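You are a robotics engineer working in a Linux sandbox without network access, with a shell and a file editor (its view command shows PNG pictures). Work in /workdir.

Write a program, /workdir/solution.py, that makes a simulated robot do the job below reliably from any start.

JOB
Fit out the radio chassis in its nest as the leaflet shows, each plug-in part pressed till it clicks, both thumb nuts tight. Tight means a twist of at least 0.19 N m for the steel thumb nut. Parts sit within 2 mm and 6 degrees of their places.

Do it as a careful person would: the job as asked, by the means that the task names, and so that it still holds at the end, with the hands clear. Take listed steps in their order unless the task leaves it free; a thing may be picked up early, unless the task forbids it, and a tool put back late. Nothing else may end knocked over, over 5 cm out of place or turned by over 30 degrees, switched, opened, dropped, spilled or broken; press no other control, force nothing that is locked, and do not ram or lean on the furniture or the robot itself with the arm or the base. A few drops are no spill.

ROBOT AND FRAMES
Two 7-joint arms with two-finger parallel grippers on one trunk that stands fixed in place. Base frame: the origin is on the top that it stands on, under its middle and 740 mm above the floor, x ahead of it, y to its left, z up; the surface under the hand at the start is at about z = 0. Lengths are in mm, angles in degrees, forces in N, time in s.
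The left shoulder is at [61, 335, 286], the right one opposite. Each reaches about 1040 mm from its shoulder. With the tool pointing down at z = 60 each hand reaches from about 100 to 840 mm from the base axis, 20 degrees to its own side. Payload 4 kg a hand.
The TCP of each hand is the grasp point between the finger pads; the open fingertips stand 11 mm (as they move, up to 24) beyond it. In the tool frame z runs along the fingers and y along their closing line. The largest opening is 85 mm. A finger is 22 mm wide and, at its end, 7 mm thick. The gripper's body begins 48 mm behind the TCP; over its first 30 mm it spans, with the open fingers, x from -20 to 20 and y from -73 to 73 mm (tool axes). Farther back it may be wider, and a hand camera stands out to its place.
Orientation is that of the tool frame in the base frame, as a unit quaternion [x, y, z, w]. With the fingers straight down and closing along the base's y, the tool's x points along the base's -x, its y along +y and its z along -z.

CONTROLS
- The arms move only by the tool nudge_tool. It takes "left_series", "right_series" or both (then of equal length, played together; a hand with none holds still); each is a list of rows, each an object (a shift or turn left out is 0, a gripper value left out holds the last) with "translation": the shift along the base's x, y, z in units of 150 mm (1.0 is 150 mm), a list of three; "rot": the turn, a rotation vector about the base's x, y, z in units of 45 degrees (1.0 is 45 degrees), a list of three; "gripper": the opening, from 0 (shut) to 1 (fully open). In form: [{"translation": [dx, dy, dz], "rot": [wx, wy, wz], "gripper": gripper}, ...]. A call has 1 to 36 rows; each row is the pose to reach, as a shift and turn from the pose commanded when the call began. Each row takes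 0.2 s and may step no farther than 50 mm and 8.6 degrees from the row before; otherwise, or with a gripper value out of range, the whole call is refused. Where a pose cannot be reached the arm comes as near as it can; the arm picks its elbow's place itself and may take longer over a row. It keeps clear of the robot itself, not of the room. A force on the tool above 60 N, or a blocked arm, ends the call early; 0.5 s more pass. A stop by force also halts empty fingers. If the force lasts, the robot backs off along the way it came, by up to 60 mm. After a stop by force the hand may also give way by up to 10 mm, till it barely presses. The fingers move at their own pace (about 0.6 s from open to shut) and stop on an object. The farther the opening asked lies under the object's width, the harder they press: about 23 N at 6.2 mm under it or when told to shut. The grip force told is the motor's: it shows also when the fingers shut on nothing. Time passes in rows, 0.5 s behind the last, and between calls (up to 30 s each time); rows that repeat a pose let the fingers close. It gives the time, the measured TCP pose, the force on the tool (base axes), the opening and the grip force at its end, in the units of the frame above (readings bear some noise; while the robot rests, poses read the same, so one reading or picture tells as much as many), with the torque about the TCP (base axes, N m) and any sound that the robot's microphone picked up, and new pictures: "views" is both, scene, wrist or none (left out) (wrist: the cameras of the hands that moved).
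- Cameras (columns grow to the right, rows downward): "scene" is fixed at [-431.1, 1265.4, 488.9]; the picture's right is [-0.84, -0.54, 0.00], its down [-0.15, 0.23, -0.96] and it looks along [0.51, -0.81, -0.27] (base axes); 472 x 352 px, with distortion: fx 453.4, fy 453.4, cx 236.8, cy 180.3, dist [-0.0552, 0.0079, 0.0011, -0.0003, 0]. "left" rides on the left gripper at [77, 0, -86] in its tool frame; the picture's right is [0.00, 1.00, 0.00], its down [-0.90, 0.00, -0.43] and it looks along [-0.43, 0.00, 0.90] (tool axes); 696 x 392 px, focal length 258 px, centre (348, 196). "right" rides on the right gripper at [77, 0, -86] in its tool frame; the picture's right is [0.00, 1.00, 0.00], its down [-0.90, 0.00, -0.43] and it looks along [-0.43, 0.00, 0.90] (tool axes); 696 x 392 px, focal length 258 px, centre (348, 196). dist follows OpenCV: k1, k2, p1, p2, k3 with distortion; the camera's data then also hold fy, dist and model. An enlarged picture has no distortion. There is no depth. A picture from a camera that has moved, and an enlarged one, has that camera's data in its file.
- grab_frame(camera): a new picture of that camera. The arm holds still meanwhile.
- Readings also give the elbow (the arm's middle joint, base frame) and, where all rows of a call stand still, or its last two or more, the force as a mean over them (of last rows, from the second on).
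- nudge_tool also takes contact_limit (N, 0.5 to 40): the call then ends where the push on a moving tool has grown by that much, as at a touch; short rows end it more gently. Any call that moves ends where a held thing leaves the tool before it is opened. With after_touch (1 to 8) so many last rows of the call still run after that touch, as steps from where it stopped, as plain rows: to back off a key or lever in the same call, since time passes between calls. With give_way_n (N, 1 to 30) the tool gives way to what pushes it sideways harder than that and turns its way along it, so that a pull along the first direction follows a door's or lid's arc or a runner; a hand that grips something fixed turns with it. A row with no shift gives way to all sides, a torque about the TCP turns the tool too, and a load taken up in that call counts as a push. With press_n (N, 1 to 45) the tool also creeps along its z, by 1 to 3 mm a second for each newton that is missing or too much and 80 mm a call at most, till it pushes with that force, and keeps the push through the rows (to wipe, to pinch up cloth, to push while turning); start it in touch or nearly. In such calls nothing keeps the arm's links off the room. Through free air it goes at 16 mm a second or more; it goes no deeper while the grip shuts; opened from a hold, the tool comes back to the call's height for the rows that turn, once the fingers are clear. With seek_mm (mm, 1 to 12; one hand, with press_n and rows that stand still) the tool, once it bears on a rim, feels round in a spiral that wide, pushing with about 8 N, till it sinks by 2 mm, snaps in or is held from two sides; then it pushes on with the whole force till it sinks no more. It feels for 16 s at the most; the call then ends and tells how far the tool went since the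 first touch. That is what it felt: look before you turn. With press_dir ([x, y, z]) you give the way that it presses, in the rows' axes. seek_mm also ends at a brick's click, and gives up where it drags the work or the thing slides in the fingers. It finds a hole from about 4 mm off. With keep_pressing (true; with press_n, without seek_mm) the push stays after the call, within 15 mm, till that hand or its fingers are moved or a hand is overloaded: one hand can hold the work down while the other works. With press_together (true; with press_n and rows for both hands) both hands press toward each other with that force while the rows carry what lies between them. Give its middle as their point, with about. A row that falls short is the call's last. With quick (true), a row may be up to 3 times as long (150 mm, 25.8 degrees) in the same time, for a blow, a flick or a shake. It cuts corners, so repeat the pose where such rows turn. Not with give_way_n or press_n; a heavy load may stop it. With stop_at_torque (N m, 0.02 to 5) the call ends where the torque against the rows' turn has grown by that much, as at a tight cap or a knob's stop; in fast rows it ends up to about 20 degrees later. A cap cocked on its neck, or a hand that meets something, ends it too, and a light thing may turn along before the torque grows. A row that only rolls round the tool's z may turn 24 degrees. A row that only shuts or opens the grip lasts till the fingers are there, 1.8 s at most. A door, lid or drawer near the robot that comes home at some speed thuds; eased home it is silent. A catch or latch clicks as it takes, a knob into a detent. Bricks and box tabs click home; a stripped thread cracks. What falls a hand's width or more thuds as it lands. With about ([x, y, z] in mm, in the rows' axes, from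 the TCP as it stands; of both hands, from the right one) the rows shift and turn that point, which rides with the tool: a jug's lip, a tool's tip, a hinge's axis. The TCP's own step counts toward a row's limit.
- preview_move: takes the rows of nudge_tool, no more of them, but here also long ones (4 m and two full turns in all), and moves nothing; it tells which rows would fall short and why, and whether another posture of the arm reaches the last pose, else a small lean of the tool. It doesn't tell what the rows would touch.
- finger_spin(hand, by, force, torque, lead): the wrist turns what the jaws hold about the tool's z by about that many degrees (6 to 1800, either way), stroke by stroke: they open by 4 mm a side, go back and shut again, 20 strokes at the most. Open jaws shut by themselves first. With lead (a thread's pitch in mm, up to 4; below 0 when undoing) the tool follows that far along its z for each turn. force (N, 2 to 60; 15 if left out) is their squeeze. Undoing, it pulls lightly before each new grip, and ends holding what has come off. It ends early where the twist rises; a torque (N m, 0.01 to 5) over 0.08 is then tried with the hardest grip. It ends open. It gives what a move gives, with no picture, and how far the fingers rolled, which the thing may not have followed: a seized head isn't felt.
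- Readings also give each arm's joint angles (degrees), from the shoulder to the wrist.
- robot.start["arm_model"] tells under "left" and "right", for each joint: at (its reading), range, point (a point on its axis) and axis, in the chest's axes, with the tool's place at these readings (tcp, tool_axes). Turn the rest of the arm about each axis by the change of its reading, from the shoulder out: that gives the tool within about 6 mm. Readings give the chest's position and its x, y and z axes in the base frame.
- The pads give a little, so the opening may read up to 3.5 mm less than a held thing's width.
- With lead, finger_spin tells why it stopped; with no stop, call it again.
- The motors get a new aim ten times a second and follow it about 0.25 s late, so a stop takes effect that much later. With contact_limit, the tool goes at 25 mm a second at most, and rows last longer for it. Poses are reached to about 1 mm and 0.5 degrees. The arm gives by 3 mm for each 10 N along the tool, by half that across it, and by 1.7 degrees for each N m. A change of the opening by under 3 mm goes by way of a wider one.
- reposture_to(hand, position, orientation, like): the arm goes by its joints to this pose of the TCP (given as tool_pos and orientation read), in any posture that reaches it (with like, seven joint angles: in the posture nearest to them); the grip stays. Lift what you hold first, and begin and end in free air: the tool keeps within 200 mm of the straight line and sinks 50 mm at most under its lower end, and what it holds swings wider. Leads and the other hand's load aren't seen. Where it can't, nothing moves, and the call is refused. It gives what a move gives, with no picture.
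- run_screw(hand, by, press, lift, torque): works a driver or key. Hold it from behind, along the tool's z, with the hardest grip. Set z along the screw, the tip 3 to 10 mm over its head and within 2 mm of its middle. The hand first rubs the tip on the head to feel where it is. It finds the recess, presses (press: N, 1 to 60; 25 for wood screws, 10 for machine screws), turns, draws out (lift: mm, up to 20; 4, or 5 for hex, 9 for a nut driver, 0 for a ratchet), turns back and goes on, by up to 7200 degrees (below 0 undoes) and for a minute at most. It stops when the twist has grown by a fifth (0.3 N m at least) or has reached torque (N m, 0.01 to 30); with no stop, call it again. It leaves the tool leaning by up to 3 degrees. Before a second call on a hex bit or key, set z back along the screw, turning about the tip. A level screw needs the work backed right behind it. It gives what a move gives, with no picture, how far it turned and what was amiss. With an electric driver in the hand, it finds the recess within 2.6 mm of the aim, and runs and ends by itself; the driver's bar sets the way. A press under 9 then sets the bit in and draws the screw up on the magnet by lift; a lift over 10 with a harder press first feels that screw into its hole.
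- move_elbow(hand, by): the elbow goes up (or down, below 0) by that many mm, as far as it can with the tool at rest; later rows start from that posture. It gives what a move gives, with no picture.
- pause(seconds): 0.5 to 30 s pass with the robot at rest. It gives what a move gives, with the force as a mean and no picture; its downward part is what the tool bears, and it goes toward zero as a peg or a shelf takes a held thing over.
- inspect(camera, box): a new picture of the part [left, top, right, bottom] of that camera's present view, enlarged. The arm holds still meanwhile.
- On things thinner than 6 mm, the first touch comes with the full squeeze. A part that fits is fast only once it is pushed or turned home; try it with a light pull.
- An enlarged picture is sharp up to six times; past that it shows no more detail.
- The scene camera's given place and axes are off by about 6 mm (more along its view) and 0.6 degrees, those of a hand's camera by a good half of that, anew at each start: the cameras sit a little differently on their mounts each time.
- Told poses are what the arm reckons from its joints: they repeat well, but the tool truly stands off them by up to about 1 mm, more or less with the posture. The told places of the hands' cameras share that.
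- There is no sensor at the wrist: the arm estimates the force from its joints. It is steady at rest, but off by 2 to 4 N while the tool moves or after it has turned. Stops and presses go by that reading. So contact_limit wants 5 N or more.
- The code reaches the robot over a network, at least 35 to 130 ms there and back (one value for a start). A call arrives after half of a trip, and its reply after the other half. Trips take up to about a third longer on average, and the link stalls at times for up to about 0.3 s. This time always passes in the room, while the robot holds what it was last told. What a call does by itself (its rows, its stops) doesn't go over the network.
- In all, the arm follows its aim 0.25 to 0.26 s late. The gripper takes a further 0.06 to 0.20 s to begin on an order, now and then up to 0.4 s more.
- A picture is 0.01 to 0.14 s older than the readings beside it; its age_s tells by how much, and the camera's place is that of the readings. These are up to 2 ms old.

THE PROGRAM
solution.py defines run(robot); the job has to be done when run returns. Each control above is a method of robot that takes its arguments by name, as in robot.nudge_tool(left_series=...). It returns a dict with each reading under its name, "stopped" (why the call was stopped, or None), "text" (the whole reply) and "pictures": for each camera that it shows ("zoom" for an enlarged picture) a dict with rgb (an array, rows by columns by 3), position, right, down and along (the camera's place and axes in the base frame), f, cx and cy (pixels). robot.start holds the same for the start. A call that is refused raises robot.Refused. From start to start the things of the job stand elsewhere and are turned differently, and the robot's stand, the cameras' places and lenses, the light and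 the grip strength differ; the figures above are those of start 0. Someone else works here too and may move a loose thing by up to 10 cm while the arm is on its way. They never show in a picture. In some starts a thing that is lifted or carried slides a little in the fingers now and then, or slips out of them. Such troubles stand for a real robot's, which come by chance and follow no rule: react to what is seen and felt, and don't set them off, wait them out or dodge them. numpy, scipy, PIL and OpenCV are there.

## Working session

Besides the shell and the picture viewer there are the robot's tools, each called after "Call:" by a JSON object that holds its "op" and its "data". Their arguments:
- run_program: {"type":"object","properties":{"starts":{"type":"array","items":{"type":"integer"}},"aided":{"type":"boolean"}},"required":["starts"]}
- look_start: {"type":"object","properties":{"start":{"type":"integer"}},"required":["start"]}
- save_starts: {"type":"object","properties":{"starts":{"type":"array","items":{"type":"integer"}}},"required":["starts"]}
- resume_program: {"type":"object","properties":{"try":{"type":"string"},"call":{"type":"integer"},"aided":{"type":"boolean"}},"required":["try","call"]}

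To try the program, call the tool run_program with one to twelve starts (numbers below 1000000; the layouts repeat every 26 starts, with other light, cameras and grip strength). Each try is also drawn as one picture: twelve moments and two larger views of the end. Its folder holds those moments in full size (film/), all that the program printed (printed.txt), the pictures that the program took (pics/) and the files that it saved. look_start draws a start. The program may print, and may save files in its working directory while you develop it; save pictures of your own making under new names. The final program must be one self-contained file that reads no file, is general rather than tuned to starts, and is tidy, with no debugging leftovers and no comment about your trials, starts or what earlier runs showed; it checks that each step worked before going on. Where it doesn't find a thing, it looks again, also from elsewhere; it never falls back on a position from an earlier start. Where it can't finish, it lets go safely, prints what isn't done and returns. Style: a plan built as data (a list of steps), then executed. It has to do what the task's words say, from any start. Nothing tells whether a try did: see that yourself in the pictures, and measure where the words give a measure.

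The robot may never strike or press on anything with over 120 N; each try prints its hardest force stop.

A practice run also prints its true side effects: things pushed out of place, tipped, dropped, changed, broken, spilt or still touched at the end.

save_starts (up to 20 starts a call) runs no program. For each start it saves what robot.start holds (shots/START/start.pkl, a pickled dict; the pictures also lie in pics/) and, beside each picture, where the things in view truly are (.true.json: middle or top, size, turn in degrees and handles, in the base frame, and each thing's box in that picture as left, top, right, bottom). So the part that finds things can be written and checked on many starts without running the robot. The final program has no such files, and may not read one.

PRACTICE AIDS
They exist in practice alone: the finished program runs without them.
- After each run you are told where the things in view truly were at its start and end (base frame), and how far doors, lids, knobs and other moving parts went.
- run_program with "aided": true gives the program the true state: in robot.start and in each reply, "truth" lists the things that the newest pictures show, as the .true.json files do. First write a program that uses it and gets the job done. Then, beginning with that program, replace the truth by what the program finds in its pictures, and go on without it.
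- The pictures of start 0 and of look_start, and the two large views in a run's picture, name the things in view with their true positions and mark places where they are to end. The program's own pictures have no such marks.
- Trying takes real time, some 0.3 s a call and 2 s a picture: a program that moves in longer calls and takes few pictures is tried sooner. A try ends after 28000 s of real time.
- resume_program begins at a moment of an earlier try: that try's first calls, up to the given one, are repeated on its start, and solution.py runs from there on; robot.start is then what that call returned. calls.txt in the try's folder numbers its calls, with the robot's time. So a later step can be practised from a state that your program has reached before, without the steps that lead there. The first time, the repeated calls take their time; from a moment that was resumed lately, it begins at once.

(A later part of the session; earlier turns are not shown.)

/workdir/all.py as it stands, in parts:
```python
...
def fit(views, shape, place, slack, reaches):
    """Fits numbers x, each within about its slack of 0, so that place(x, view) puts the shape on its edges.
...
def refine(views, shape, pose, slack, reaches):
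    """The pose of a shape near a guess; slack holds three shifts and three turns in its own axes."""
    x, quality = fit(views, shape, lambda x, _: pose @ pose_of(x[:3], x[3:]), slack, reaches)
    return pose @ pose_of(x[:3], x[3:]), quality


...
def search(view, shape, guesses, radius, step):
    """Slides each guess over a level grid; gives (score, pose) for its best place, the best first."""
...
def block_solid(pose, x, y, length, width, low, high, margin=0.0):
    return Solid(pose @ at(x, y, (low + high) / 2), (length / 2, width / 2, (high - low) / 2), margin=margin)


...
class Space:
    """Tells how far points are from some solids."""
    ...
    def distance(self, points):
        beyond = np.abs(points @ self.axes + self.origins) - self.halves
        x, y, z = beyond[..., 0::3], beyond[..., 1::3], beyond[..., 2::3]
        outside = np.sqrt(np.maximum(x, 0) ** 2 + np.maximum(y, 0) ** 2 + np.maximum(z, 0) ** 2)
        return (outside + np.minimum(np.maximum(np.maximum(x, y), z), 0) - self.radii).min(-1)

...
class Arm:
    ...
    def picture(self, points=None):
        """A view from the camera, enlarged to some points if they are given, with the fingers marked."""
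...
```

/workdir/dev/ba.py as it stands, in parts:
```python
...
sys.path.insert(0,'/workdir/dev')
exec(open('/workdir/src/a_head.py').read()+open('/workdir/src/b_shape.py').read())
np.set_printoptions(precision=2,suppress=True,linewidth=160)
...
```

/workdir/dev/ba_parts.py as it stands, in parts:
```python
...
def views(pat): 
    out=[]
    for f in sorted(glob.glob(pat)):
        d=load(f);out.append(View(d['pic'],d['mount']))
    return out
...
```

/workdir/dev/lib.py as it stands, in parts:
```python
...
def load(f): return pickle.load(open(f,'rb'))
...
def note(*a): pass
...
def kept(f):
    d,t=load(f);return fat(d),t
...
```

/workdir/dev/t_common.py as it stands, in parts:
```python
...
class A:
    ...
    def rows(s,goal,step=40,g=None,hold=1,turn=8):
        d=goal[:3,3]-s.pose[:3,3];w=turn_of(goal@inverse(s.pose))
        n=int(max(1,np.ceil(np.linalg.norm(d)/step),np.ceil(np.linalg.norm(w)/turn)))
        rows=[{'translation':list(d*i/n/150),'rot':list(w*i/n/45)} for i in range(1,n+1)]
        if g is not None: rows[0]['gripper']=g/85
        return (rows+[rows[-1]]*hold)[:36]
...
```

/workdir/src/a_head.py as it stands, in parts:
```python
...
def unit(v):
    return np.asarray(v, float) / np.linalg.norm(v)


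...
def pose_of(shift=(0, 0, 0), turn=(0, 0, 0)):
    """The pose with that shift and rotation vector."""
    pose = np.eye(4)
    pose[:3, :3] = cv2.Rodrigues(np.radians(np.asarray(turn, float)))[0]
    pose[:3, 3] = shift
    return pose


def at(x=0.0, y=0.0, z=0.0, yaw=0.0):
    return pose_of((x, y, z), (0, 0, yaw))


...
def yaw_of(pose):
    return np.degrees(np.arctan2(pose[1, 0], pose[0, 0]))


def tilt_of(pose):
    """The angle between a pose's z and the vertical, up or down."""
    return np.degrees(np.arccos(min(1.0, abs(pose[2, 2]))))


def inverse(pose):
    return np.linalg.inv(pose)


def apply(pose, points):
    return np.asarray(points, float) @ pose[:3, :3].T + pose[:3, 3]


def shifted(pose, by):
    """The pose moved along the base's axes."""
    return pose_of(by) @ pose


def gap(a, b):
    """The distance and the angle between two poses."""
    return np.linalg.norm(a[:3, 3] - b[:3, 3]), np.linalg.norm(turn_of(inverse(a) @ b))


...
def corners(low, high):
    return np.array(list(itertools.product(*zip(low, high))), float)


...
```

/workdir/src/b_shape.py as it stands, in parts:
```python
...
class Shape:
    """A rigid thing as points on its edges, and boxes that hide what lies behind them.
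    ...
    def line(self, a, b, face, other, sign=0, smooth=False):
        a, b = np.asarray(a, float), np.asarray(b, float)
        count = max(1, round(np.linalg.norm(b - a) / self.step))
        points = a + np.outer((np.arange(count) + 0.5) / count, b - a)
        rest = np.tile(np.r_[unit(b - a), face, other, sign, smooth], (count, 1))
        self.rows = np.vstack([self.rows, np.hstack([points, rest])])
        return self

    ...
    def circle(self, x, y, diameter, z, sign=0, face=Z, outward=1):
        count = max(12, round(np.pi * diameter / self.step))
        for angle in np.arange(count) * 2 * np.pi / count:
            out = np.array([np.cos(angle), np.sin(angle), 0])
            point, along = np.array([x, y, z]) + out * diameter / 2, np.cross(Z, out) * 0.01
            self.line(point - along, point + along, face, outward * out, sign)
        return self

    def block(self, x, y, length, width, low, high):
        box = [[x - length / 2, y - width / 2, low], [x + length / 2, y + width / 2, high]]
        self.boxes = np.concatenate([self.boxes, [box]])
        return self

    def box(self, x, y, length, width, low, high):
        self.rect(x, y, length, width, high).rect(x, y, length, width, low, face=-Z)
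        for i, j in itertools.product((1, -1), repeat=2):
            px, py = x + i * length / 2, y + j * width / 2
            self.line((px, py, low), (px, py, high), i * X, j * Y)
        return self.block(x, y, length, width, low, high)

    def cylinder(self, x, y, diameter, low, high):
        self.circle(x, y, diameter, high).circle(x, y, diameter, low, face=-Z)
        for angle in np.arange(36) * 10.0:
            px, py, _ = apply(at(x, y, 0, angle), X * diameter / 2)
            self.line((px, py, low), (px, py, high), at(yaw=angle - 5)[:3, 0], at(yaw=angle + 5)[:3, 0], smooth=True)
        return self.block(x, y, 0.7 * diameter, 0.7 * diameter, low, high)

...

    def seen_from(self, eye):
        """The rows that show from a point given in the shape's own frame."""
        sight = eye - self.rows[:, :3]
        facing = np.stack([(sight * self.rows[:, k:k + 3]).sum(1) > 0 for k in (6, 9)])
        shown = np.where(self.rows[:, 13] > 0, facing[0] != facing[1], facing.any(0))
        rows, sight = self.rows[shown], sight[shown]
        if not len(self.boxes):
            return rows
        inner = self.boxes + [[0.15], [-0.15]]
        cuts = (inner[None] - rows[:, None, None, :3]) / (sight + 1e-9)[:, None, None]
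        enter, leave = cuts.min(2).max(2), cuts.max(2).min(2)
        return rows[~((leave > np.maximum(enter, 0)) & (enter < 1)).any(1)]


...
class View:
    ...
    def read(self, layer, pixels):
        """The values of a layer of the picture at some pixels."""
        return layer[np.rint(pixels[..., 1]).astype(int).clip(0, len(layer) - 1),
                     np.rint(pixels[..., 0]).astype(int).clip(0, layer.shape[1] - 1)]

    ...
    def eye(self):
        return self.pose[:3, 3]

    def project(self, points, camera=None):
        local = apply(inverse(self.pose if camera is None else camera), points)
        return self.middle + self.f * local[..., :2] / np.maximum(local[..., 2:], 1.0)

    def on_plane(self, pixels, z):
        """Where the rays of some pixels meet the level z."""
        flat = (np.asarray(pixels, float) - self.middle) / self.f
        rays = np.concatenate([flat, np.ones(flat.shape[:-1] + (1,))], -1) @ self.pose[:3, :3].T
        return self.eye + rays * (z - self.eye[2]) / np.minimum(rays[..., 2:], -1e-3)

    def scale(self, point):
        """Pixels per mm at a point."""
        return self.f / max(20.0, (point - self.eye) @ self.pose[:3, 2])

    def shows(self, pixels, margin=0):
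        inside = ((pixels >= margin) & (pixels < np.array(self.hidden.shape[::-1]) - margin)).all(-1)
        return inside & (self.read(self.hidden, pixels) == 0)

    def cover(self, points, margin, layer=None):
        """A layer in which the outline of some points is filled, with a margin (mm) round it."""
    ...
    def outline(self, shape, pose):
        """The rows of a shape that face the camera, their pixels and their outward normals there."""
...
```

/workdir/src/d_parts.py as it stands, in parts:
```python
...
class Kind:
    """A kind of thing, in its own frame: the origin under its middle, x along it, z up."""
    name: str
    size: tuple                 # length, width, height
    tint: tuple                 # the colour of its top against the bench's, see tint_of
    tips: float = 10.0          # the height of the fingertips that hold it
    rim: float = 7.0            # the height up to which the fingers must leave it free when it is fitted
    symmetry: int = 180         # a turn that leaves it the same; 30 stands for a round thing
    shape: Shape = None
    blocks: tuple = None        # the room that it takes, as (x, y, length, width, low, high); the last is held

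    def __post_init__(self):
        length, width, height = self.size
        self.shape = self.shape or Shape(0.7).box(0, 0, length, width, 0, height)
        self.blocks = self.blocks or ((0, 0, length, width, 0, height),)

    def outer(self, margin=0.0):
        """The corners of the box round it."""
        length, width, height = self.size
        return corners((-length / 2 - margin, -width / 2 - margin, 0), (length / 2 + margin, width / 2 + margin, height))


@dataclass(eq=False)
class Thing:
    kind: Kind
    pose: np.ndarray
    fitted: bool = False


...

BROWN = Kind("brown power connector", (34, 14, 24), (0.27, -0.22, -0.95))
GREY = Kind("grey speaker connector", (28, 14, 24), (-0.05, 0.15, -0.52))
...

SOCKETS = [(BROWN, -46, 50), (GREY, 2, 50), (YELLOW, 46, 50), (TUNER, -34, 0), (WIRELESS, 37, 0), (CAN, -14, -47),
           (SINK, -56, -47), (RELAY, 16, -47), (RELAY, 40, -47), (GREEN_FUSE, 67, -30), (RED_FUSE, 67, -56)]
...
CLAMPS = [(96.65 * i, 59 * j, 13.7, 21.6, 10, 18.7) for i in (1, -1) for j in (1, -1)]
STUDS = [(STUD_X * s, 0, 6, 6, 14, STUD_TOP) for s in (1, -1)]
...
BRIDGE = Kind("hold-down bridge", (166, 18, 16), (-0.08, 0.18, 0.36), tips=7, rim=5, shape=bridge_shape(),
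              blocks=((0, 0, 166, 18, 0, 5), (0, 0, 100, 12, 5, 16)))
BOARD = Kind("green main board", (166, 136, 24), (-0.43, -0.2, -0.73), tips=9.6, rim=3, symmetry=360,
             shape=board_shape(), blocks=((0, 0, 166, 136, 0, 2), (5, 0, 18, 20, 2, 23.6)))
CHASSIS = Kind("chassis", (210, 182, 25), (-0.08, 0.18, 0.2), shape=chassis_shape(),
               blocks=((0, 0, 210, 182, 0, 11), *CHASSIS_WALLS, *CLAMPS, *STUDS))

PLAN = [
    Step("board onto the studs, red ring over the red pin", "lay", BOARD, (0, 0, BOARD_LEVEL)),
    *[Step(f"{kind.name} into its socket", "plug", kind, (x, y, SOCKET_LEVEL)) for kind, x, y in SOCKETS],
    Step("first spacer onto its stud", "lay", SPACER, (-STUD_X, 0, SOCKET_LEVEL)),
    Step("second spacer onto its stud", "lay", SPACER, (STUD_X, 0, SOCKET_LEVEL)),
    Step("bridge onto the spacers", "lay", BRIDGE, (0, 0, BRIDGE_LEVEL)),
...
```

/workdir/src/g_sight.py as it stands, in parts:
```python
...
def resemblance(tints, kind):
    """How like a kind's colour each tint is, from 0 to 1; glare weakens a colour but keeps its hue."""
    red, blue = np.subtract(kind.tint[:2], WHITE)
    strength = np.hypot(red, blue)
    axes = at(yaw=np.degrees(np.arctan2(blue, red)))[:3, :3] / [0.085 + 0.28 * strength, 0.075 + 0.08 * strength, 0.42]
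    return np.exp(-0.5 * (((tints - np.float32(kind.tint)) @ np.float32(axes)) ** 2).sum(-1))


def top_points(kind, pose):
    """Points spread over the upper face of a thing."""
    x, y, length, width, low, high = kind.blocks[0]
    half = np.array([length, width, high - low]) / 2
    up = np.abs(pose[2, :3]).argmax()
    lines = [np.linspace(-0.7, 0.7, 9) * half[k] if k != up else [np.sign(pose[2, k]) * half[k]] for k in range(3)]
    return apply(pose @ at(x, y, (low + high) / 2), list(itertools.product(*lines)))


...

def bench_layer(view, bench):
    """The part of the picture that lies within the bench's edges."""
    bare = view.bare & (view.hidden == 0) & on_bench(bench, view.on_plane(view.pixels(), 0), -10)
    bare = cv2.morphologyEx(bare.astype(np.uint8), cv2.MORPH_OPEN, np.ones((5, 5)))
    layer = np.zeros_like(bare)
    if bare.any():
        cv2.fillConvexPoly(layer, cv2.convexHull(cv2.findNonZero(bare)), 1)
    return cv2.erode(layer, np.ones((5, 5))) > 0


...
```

View /workdir/pics/m.png

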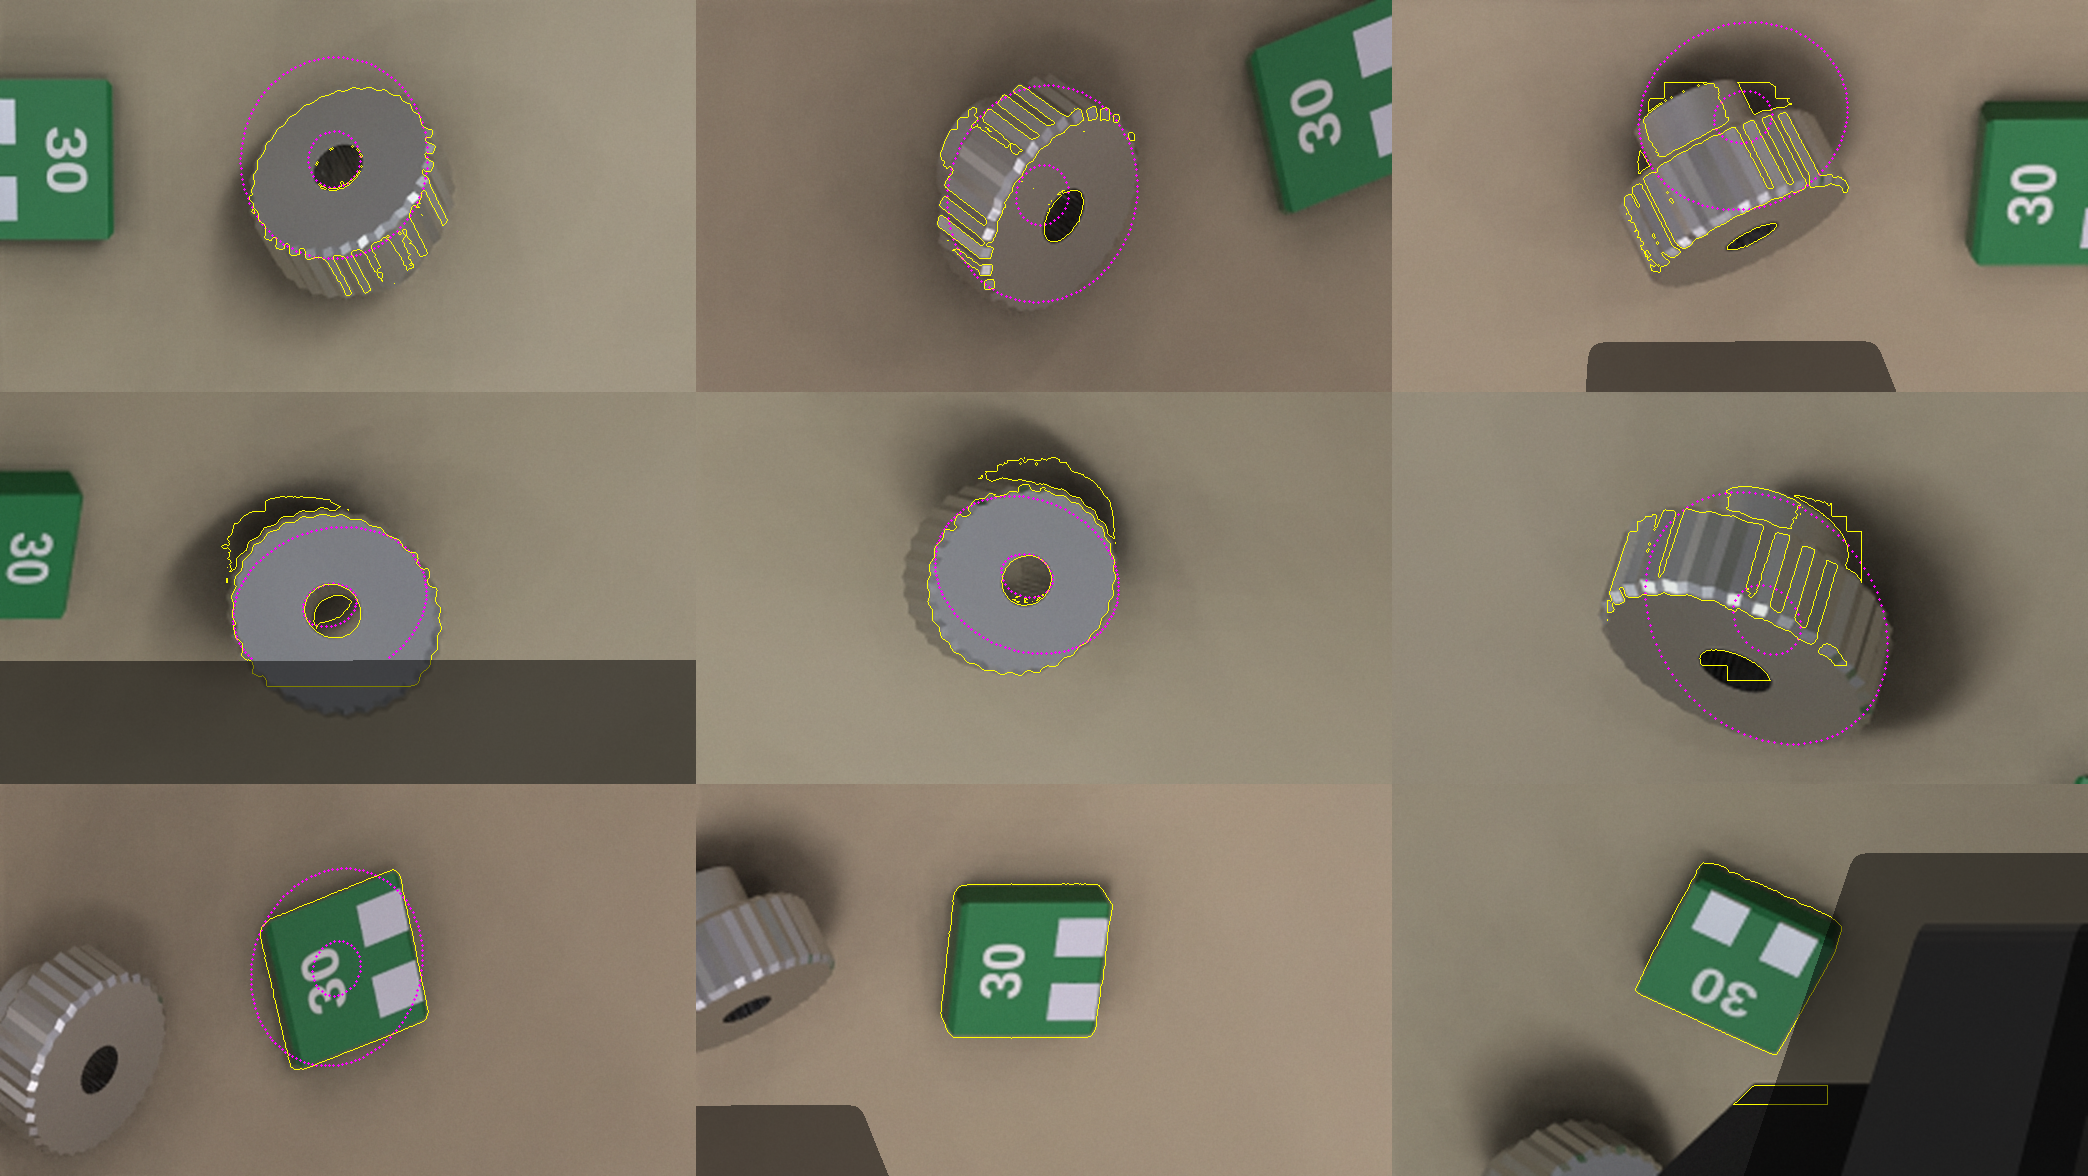

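```bash
cd /workdir && cp -r src /tmp/src_v1 && python3 - <<'EOF'
import re
def sub(path, old, new, count=1):
    s=open(path).read()
    assert old in s, (path, old)
    open(path,'w').write(s.replace(old,new,count))

# ---- poses
sub('src/a_head.py','''def inverse(pose):''','''def is_upright(pose):
    return pose[2, 2] > 0.9


def inverse(pose):''')
sub('src/a_head.py','''def gap(a, b):''','''def swung(pose, point, yaw):
    """The pose turned about the vertical through a point."""
    return at(*point, yaw) @ shifted(pose, -point)


def gap(a, b):''')

# ---- parts
sub('src/d_parts.py','''    blocks: tuple = None        # the room that it takes, as (x, y, length, width, low, high); the last is held

    def __post_init__(self):
        length, width, height = self.size
        self.shape = self.shape or Shape(0.7).box(0, 0, length, width, 0, height)
        self.blocks = self.blocks or ((0, 0, length, width, 0, height),)

    def outer(self, margin=0.0):
        """The corners of the box round it."""
        length, width, height = self.size
        return corners((-length / 2 - margin, -width / 2 - margin, 0), (length / 2 + margin, width / 2 + margin, height))


@dataclass(eq=False)
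class Thing:
    kind: Kind
    pose: np.ndarray
    fitted: bool = False
''','''    fallen_shape: Shape = None  # where more of it shows when it is not upright
    blocks: tuple = None        # the room that it takes, as (x, y, length, width, low, high); the last is held
    marks: tuple = ()           # blocks in which its surface is not plain; they tell its top from its foot
    ups: tuple = (Z, Y, X, -Z)  # the directions in it that may point up when it rests

    def __post_init__(self):
        length, width, height = self.size
        self.round = self.symmetry == 30
        self.shape = self.shape or Shape(0.7).box(0, 0, length, width, 0, height)
        self.blocks = self.blocks or ((0, 0, length, width, 0, height),)
        ring = [at(yaw=yaw)[:2, 0] for yaw in range(0, 360, 15)] if self.round else corners((-1, -1), (1, 1))
        self.hull = np.array([(x + i * length / 2, y + j * width / 2, z)
                              for x, y, length, width, *levels in self.blocks for i, j in ring for z in levels])

    def outer(self, margin=0.0):
        """The corners of the box round it."""
        length, width, height = self.size
        return corners((-length / 2 - margin, -width / 2 - margin, 0), (length / 2 + margin, width / 2 + margin, height))

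    def middle(self, pose):
        return apply(pose, self.size[2] / 2 * Z)

    def shape_at(self, pose):
        return self.shape if is_upright(pose) else self.fallen_shape or self.shape

    def up_at(self, pose):
        return max(self.ups, key=lambda up: up @ pose[2, :3])

    def resting(self, up):
        """Its pose on the bench with that direction up and its middle over the origin."""
        axis = X if abs(up[2]) == 1 else unit(np.cross(up, Z))
        turned = pose_of(turn=np.degrees(np.arccos(up[2])) * axis)
        return shifted(turned, -np.r_[self.middle(turned)[:2], (self.hull @ up).min()])

    def period(self, up):
        """The least turn about the vertical that leaves its outline the same, with that direction up."""
        return self.symmetry if abs(up[2]) == 1 else 180 if len(self.blocks) == 1 else 360


@dataclass(eq=False)
class Thing:
    kind: Kind
    pose: np.ndarray
    certainty: float = 1.0
    fitted: bool = False
''')
s=open('src/d_parts.py').read()
a=s.index('BROWN = Kind'); b=s.index('SOCKETS = ')
s=s[:a]+'''BLADES = ((4.6, 0, 5.4, 6, 1, 7.2), (-4.6, 0, 5.4, 6, 1, 7.2))
BROWN = Kind("brown power connector", (34, 14, 24), (0.27, -0.22, -0.95), marks=((0, 0, 31, 11, 23, 25),))
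GREY = Kind("grey speaker connector", (28, 14, 24), (-0.05, 0.15, -0.52), marks=((0, 0, 25, 11, 23, 25),))
YELLOW = Kind("yellow phone connector", (22, 14, 24), (0.13, -1.02, -0.42), marks=((0, 0, 19, 11, 23, 25),))
TUNER = Kind("silver tuner", (42, 13, 30), (-0.09, 0.19, 0.10), tips=16, marks=((0, 0, 28, 14, 18.8, 23),))
WIRELESS = Kind("blue wireless module", (28, 13, 30), (-0.41, 0.72, -0.42), tips=16, marks=((0, 0, 22.5, 14, 17.2, 24.3),))
CAN = Kind("gold shield can", (26, 22, 16), (0.14, -0.53, -0.28), tips=8, rim=5,
           marks=tuple((x, y, 2.4, 2.4, 15, 17) for x in (-8, 0, 8) for y in (-6, 0, 6)))
SINK = Kind("black heat sink", (40, 20, 26), (-0.07, 0.19, -1.4), tips=12, marks=((0, 0, 36, 21, 9, 27),))
RELAY = Kind("orange relay", (15, 15, 22), (0.49, -0.45, -0.30), symmetry=90, ups=(Z, Y, -Z),
             marks=((0, 0, 12, 16, 12, 19), (0, 0, 16, 12, 12, 19)))
GREEN_FUSE = Kind("green blade fuse", (19, 5, 19), (-0.72, -0.27, -0.48), marks=BLADES)
RED_FUSE = Kind("red blade fuse", (19, 5, 19), (0.85, 0.05, -0.55), marks=BLADES)
SPACER = Kind("white spacer", (14, 14, 31), (-0.07, 0.14, 0.29), tips=21, symmetry=30, ups=(Z, Y),
              shape=Shape(0.6).cylinder(0, 0, 14, 0, 31).circle(0, 0, 6.6, 31, outward=-1).bore(6.6, 0, -Z))
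NUT = Kind("steel thumb nut", (25, 25, 17), (-0.07, 0.18, 0.09), tips=10.5, symmetry=30,
           shape=Shape(0.6).circle(0, 0, 23.4, 17).circle(0, 0, 6.5, 17, 1, outward=-1),
           fallen_shape=Shape(0.6).cylinder(0, 0, 13.5, 0, 8, top=False).cylinder(0, 0, 24, 8, 17).bore(6.5, 0, -Z).bore(6.5, 17, Z),
           blocks=((0, 0, 13.5, 13.5, 0, 8), (0, 0, 24.6, 24.6, 8, 17)), ups=(Z, unit((0, 8, 5.55)), Y, -Z))

'''+s[b:]
s=s.replace('''blocks=((0, 0, 166, 18, 0, 5), (0, 0, 100, 12, 5, 16)))''','''blocks=((0, 0, 166, 18, 0, 5), (0, 0, 100, 12, 5, 16)), ups=(Z,))''')
s=s.replace('''(5, 0, 18, 20, 2, 23.6)))''','''(5, 0, 18, 20, 2, 23.6)), ups=(Z,))''')
s=s.replace('''*CLAMPS, *STUDS))''','''*CLAMPS, *STUDS), ups=(Z,))''')
s=s.replace('.circle(0, 0, 6.6, 31, outward=-1).bore(6.6, 0, -Z)','.bore(6.6, 0, -Z).bore(6.6, 31, Z)')
s+='''PARTS = [step.kind for step in PLAN]
'''
open('src/d_parts.py','w').write(s)

# ---- shapes
s=open('src/b_shape.py').read()
a=s.index('    def cylinder'); b=s.index('    def seen_from')
s=s[:a]+'''    def cylinder(self, x, y, diameter, low, high, top=True):
        self.circle(x, y, diameter, low, face=-Z)
        if top:
            self.circle(x, y, diameter, high)
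        for angle in np.arange(36) * 10.0:
            px, py, _ = apply(at(x, y, 0, angle), X * diameter / 2)
            self.line((px, py, low), (px, py, high), at(yaw=angle - 5)[:3, 0], at(yaw=angle + 5)[:3, 0], smooth=True)
        self.block(x, y, 0.7 * diameter, 0.7 * diameter, low, high)
        return self.block(x, y, 0.92 * diameter, 0.38 * diameter, low, high).block(x, y, 0.38 * diameter, 0.92 * diameter, low, high)

    def bore(self, diameter, z, face):
        return self.circle(0, 0, diameter, z, face=face, outward=-1)

    def above(self, z):
        """The part of this shape over a level."""
        part = copy.copy(self)
        part.rows = self.rows[self.rows[:, 2] > z]
        return part

'''+s[b:]
open('src/b_shape.py','w').write(s)
EOF
grep -n "joined" src/*.py
cat > /tmp/new_sight.py <<'EOF'
def top_points(kind, pose):
    """Points spread over the upper face of a thing."""
    x, y, length, width, low, high = max(kind.blocks, key=lambda block: block[2] * block[3])
    half = np.array([length, width, high - low]) / 2
    up = np.abs(pose[2, :3]).argmax()
    lines = [np.linspace(-0.7, 0.7, 9) * half[k] if k != up else [np.sign(pose[2, k]) * half[k]] for k in range(3)]
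    return apply(pose @ at(x, y, (low + high) / 2), list(itertools.product(*lines)))


def filled(view, kind, pose):
    """The share of a thing's top that shows in its colour; 0 if too little of it shows."""
    pixels = view.project(top_points(kind, pose))
    pixels = pixels[view.shows(pixels)]
    return ((resemblance(view.read(view.tints, pixels), kind) > 0.1) & ~view.read(view.bare, pixels)).mean() if len(pixels) > 40 else 0.0


def apartness(view, kind, pose):
    """From 0 to 1, how bare a narrow ring round a thing is; more of its own colour there counts most against it."""
    points = apply(pose, kind.hull)
    ring = (view.cover(points, 5) > view.cover(points, 2)) & (view.hidden == 0)
    if not ring.any():
        return 0.0
    odd = ~view.bare[ring]
    return (1 - 0.6 * odd.mean()) * (1 - (odd & (resemblance(view.tints[ring], kind) > 0.3)).mean()) ** 2


def shown(view, kind, pose):
    return view.shows(view.outline(kind.shape_at(pose), pose)[1]).mean()


def settle(views, kind, pose, reach):
    """The exact pose of a thing that rests near a guess, and how well its edges fit there."""
    reaches = [r for r in (8, 5, 3, 2, 1.4, 1, 0.6, 0.4) if 0.8 / views[0].scale(pose[:3, 3]) <= r <= reach] or [reach]
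    if kind is BOARD:
        return refine(views, kind.shape, pose, (5, 5, 6, 4, 4, 3), reaches)

    def place(x, _=None):
        return shifted(swung(pose, kind.middle(pose), x[2]), (x[0], x[1], 0))

    slack = (4, 4, 0.01 if kind.round and tilt_of(pose) < 10 else min(8, 400 / kind.size[0]))
    x, quality = fit(views, kind.shape_at(pose), place, slack, reaches)
    return place(x), quality


def judge(view, kind, guess, reach):
    """The (score, pose) for a thing near a guess: by its edges, its colour, and how well it shows."""
    pose, quality = settle([view], kind, guess, reach)
    return quality * np.sqrt(filled(view, kind, pose)) * min(1, shown(view, kind, pose) / 0.9) ** 2 * apartness(view, kind, pose), pose


def could_be(view, kind, pixels):
    """Those of a patch's pixels that have a kind's colour, if the patch may well hold such a thing; or None."""
    length, width, height = kind.size
    alike = pixels[resemblance(view.read(view.tints, pixels), kind) > 0.15]
    area = view.scale(view.on_plane(pixels.mean(0), 0)) ** -2
    fits = len(alike) * area > 0.1 * length * width and len(pixels) * area < 12 * (length + height) * (width + height)
    return alike.tolist() if fits else None


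def recognise(view, kind, blob, up=Z):
    """The best (score, pose) for a thing with that direction up within a patch, given as a layer of the picture."""
    pixels = np.argwhere(blob & ~view.bare & (view.hidden == 0))[:, ::-1]
    alike = len(pixels) and could_be(view, kind, pixels)
    if not alike:
        return 0.0, None
    rest = kind.resting(up)
    *sides, height = np.ptp(apply(rest, kind.hull), axis=0)
    places = view.on_plane(alike[::3], 0.8 * height)
    middle = np.median(places, 0)
    step = np.clip(max(sides) / 40, 1.5, 4)
    radius = np.clip(np.percentile(np.linalg.norm(places - middle, axis=1), 95) - max(sides) / 4, 7 * step, 12 * step)
    yaws = [0] if kind.period(up) == 30 else np.arange(0, kind.period(up), min(10, np.degrees(2.5 * step / max(sides))))
    guesses = [at(*middle[:2], 6 if kind is BOARD else 0, yaw) @ rest for yaw in yaws]
    return best_of(judge(view, kind, guess, 2 * step) for _, guess in search(view, kind.shape_at(rest), guesses, radius, step)[:4])


def best_of(results):
    return max(results, key=lambda result: result[0])


def find_again(view, kind, pose):
    """The (score, pose) for a thing that should be at about that pose; of its like turns, the nearest."""
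    up = kind.up_at(pose)
    score, found = best_of([judge(view, kind, pose, 2), judge(view, kind, pose, 5),
                            recognise(view, kind, view.cover(apply(pose, kind.hull), 12) > 0, up)])
    if kind.period(up) == 30:
        return score, shifted(pose, (found - pose)[:3, 3])
    likes = [swung(found, kind.middle(found), turn) for turn in range(0, 360, kind.period(up))]
    return score, min(likes, key=lambda like: gap(like, pose)[1])


def markedness(views, kind, pose):
    """How much more a box's faces depart from their own colour where its marks should be than elsewhere."""
    half, marked, plain = np.array(kind.size) / 2, [], []
    for view, axis, side in itertools.product(views, range(3), (1, -1)):
        lines = [np.arange(1.6 - h, h - 1.5, 0.6) if k != axis else [side * h] for k, h in enumerate(half)]
        points = np.array(list(itertools.product(*lines))) + half * Z
        pixels = view.project(apply(pose, points))
        if side * pose[:3, axis] @ unit(view.eye - apply(pose, points.mean(0))) > 0.2 and view.shows(pixels).all():
            tints = view.read(view.tints, pixels)
            departure = np.linalg.norm(tints - np.median(tints, 0), axis=1)
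            inside = Space([block_solid(np.eye(4), *mark) for mark in kind.marks]).distance(points) < 0
            marked += list(departure[inside])
            plain += list(departure[~inside])
    return np.mean(marked) - np.mean(plain) if marked else None


def study(views, kind, near, ups):
    """The (quality, pose) for a thing near a point that views from several sides agree on."""
    region = near + corners(-np.ones(3), np.ones(3)) * (max(kind.size) / 2 + 4)
    found = [recognise(view, kind, view.cover(region, 0) > 0, up) for view in views for up in ups]
    fits = [settle(views, kind, pose, 3)[::-1] for score, pose in found if score > 0.15]
    quality, pose = best_of(fits + [(0.0, None)])
    if pose is None or len(ups) == 1 or not kind.marks:
        return quality, pose
    frame = at(*kind.middle(pose)[:2], 0, yaw_of(pose @ inverse(kind.resting(kind.up_at(pose)))))
    likes = [settle(views, kind, frame @ at(yaw=turn) @ kind.resting(up), 2)[::-1]
             for up in ups for turn in range(0, kind.symmetry if abs(up[2]) else 360, 90)]
    likes = [like for like in likes if like[0] > quality - 0.15]
    note("likes", [(kind.up_at(p), round(q, 2), markedness(views, kind, p)) for q, p in likes])  # dev

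    def credit(like):
        marks = markedness(views, kind, like[1])
        return 0.5 * like[0] + 0.02 * is_upright(like[1]) + (0.04 if marks is None else marks)

    return max(likes, key=credit)


EOF
python3 - <<'EOF'
s=open('/workdir/src/g_sight.py').read()
a=s.index('def top_points'); b=s.index('def bench_layer')
open('/workdir/src/g_sight.py','w').write(s[:a]+open('/tmp/new_sight.py').read()+s[b:])
EOF
cd dev && cat > b3.py <<'EOF'
from lib import *
from multiprocessing import Pool
K=list(dict.fromkeys(PARTS))
def one(f):
    (v,layer,res),tr=kept(f)
    r=[(*recognise(v,k,layer),k) for k in K];r=[(s*shown(v,k,p)**3,p,k) for s,p,k in r if p is not None]
    if not r: return None
    r.sort(key=lambda r:-r[0]);s,p,k=r[0]
    room=load(os.path.dirname(f)+'/room.pkl')[2]
    T={}
    for g in glob.glob(os.path.dirname(f)+'/*blob.pkl'):
        for t in load(g)[1] or []: T[t['name'],tuple(np.round(t['centre']))]=t
    ok=any(t['name']==k.name and np.linalg.norm(t['centre'][:2]-p[:2,3])<7 for t in T.values())
    return ok,round(float(s),2),f.split('/')[-2][4:]+'/'+f[-12:-9],k.name[:10],[(k.name[:6],round(float(s),2)) for s,p,k in r[1:2]],np.round([settle([v],k,p,1)[1],filled(v,k,p),apartness(v,k,p),shown(v,k,p)],2)
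fs=[f for a in sys.argv[1:] for f in sorted(glob.glob(f'/workdir/runs/{a}*/*_blob.pkl')) if not f.endswith('001_blob.pkl')]
with Pool(2) as p: R=[r for r in p.map(one,fs) if r]
print('true',len([r for r in R if r[0]]),np.percentile([r[1] for r in R if r[0]],[5,25,50]))
for r in sorted(R,key=lambda r:r[:2]):
    if r[0] and r[1]<.55 or not r[0] and r[1]>.25: print(*r)
EOF
time python3 b3.py 024
```

```text
true 211 [0.42 0.64 0.75]
False 0.27 start6/017 grey speak [('silver', 0.05)] [0.37 0.89 0.76 1.  ]
False 0.28 start10/004 grey speak [('silver', 0.06)] [0.39 0.81 0.79 1.  ]
False 0.28 start7/015 grey speak [('silver', 0.05)] [0.4  0.9  0.75 1.  ]
False 0.29 start14/027 grey speak [('silver', 0.08)] [0.39 0.78 0.84 1.  ]
False 0.29 start14/032 grey speak [('silver', 0.11)] [0.48 0.84 0.66 1.  ]
False 0.29 start7/022 silver tun [('steel ', 0.05)] [0.42 0.78 0.79 1.  ]
False 0.31 start14/003 grey speak [('silver', 0.07)] [0.47 0.68 0.81 1.  ]
False 0.31 start2/014 grey speak [('silver', 0.06)] [0.41 0.89 0.79 1.  ]
False 0.37 start10/010 grey speak [('silver', 0.18)] [0.49 1.   0.94 0.98]
False 0.44 start21/002 silver tun [('grey s', 0.19)] [0.74 1.   0.59 1.  ]
False 0.66 start16/020 steel thum [('grey s', 0.13)] [0.71 0.86 1.   1.  ]
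False 0.75 start21/027 steel thum [('grey s', 0.15)] [0.81 0.85 1.   1.  ]
True 0.0 start25/044 blue wirel [] [0.95 0.   1.   0.31]
True 0.1 start25/010 blue wirel [('white ', 0.03)] [0.69 1.   1.   0.65]
True 0.16 start16/014 green blad [] [0.77 1.   1.   0.7 ]
True 0.18 start21/006 black heat [('grey s', 0.15)] [0.63 0.48 1.   0.81]
True 0.19 start2/013 red blade  [] [0.82 1.   1.   0.72]
True 0.22 start14/024 white spac [('silver', 0.03)] [0.79 1.   1.   0.74]
True 0.29 start11/020 green main [('hold-d', 0.12)] [0.92 0.88 1.   0.77]
True 0.33 start25/011 steel thum [('white ', 0.06)] [0.69 0.87 1.   0.84]
True 0.34 start15/003 hold-down  [('steel ', 0.03)] [0.81 1.   1.   0.81]
True 0.37 start14/004 black heat [('grey s', 0.18)] [0.47 0.63 1.   1.  ]
True 0.42 start15/004 black heat [('grey s', 0.17)] [0.6  0.87 1.   0.91]
True 0.43 start10/021 silver tun [('grey s', 0.16)] [0.69 1.   1.   0.87]
True 0.44 start2/015 black heat [('grey s', 0.16)] [0.49 0.83 1.   1.  ]
True 0.48 start3/003 orange rel [('brown ', 0.2)] [0.66 1.   0.73 1.  ]
True 0.49 start21/024 black heat [('grey s', 0.18)] [0.52 0.88 1.   1.  ]
True 0.49 start3/004 gold shiel [('yellow', 0.2)] [0.5  0.96 1.   1.  ]
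True 0.51 start7/011 steel thum [('grey s', 0.09)] [0.57 0.86 0.96 1.  ]
True 0.52 start2/004 gold shiel [('yellow', 0.13)] [0.72 0.94 1.   0.91]
True 0.52 start25/006 black heat [('grey s', 0.13)] [0.53 0.95 1.   1.  ]
True 0.53 start14/017 yellow pho [('gold s', 0.12)] [0.71 0.57 1.   1.  ]
real	2m42.201s
user	5m8.450s
sys	0m3.443s
```

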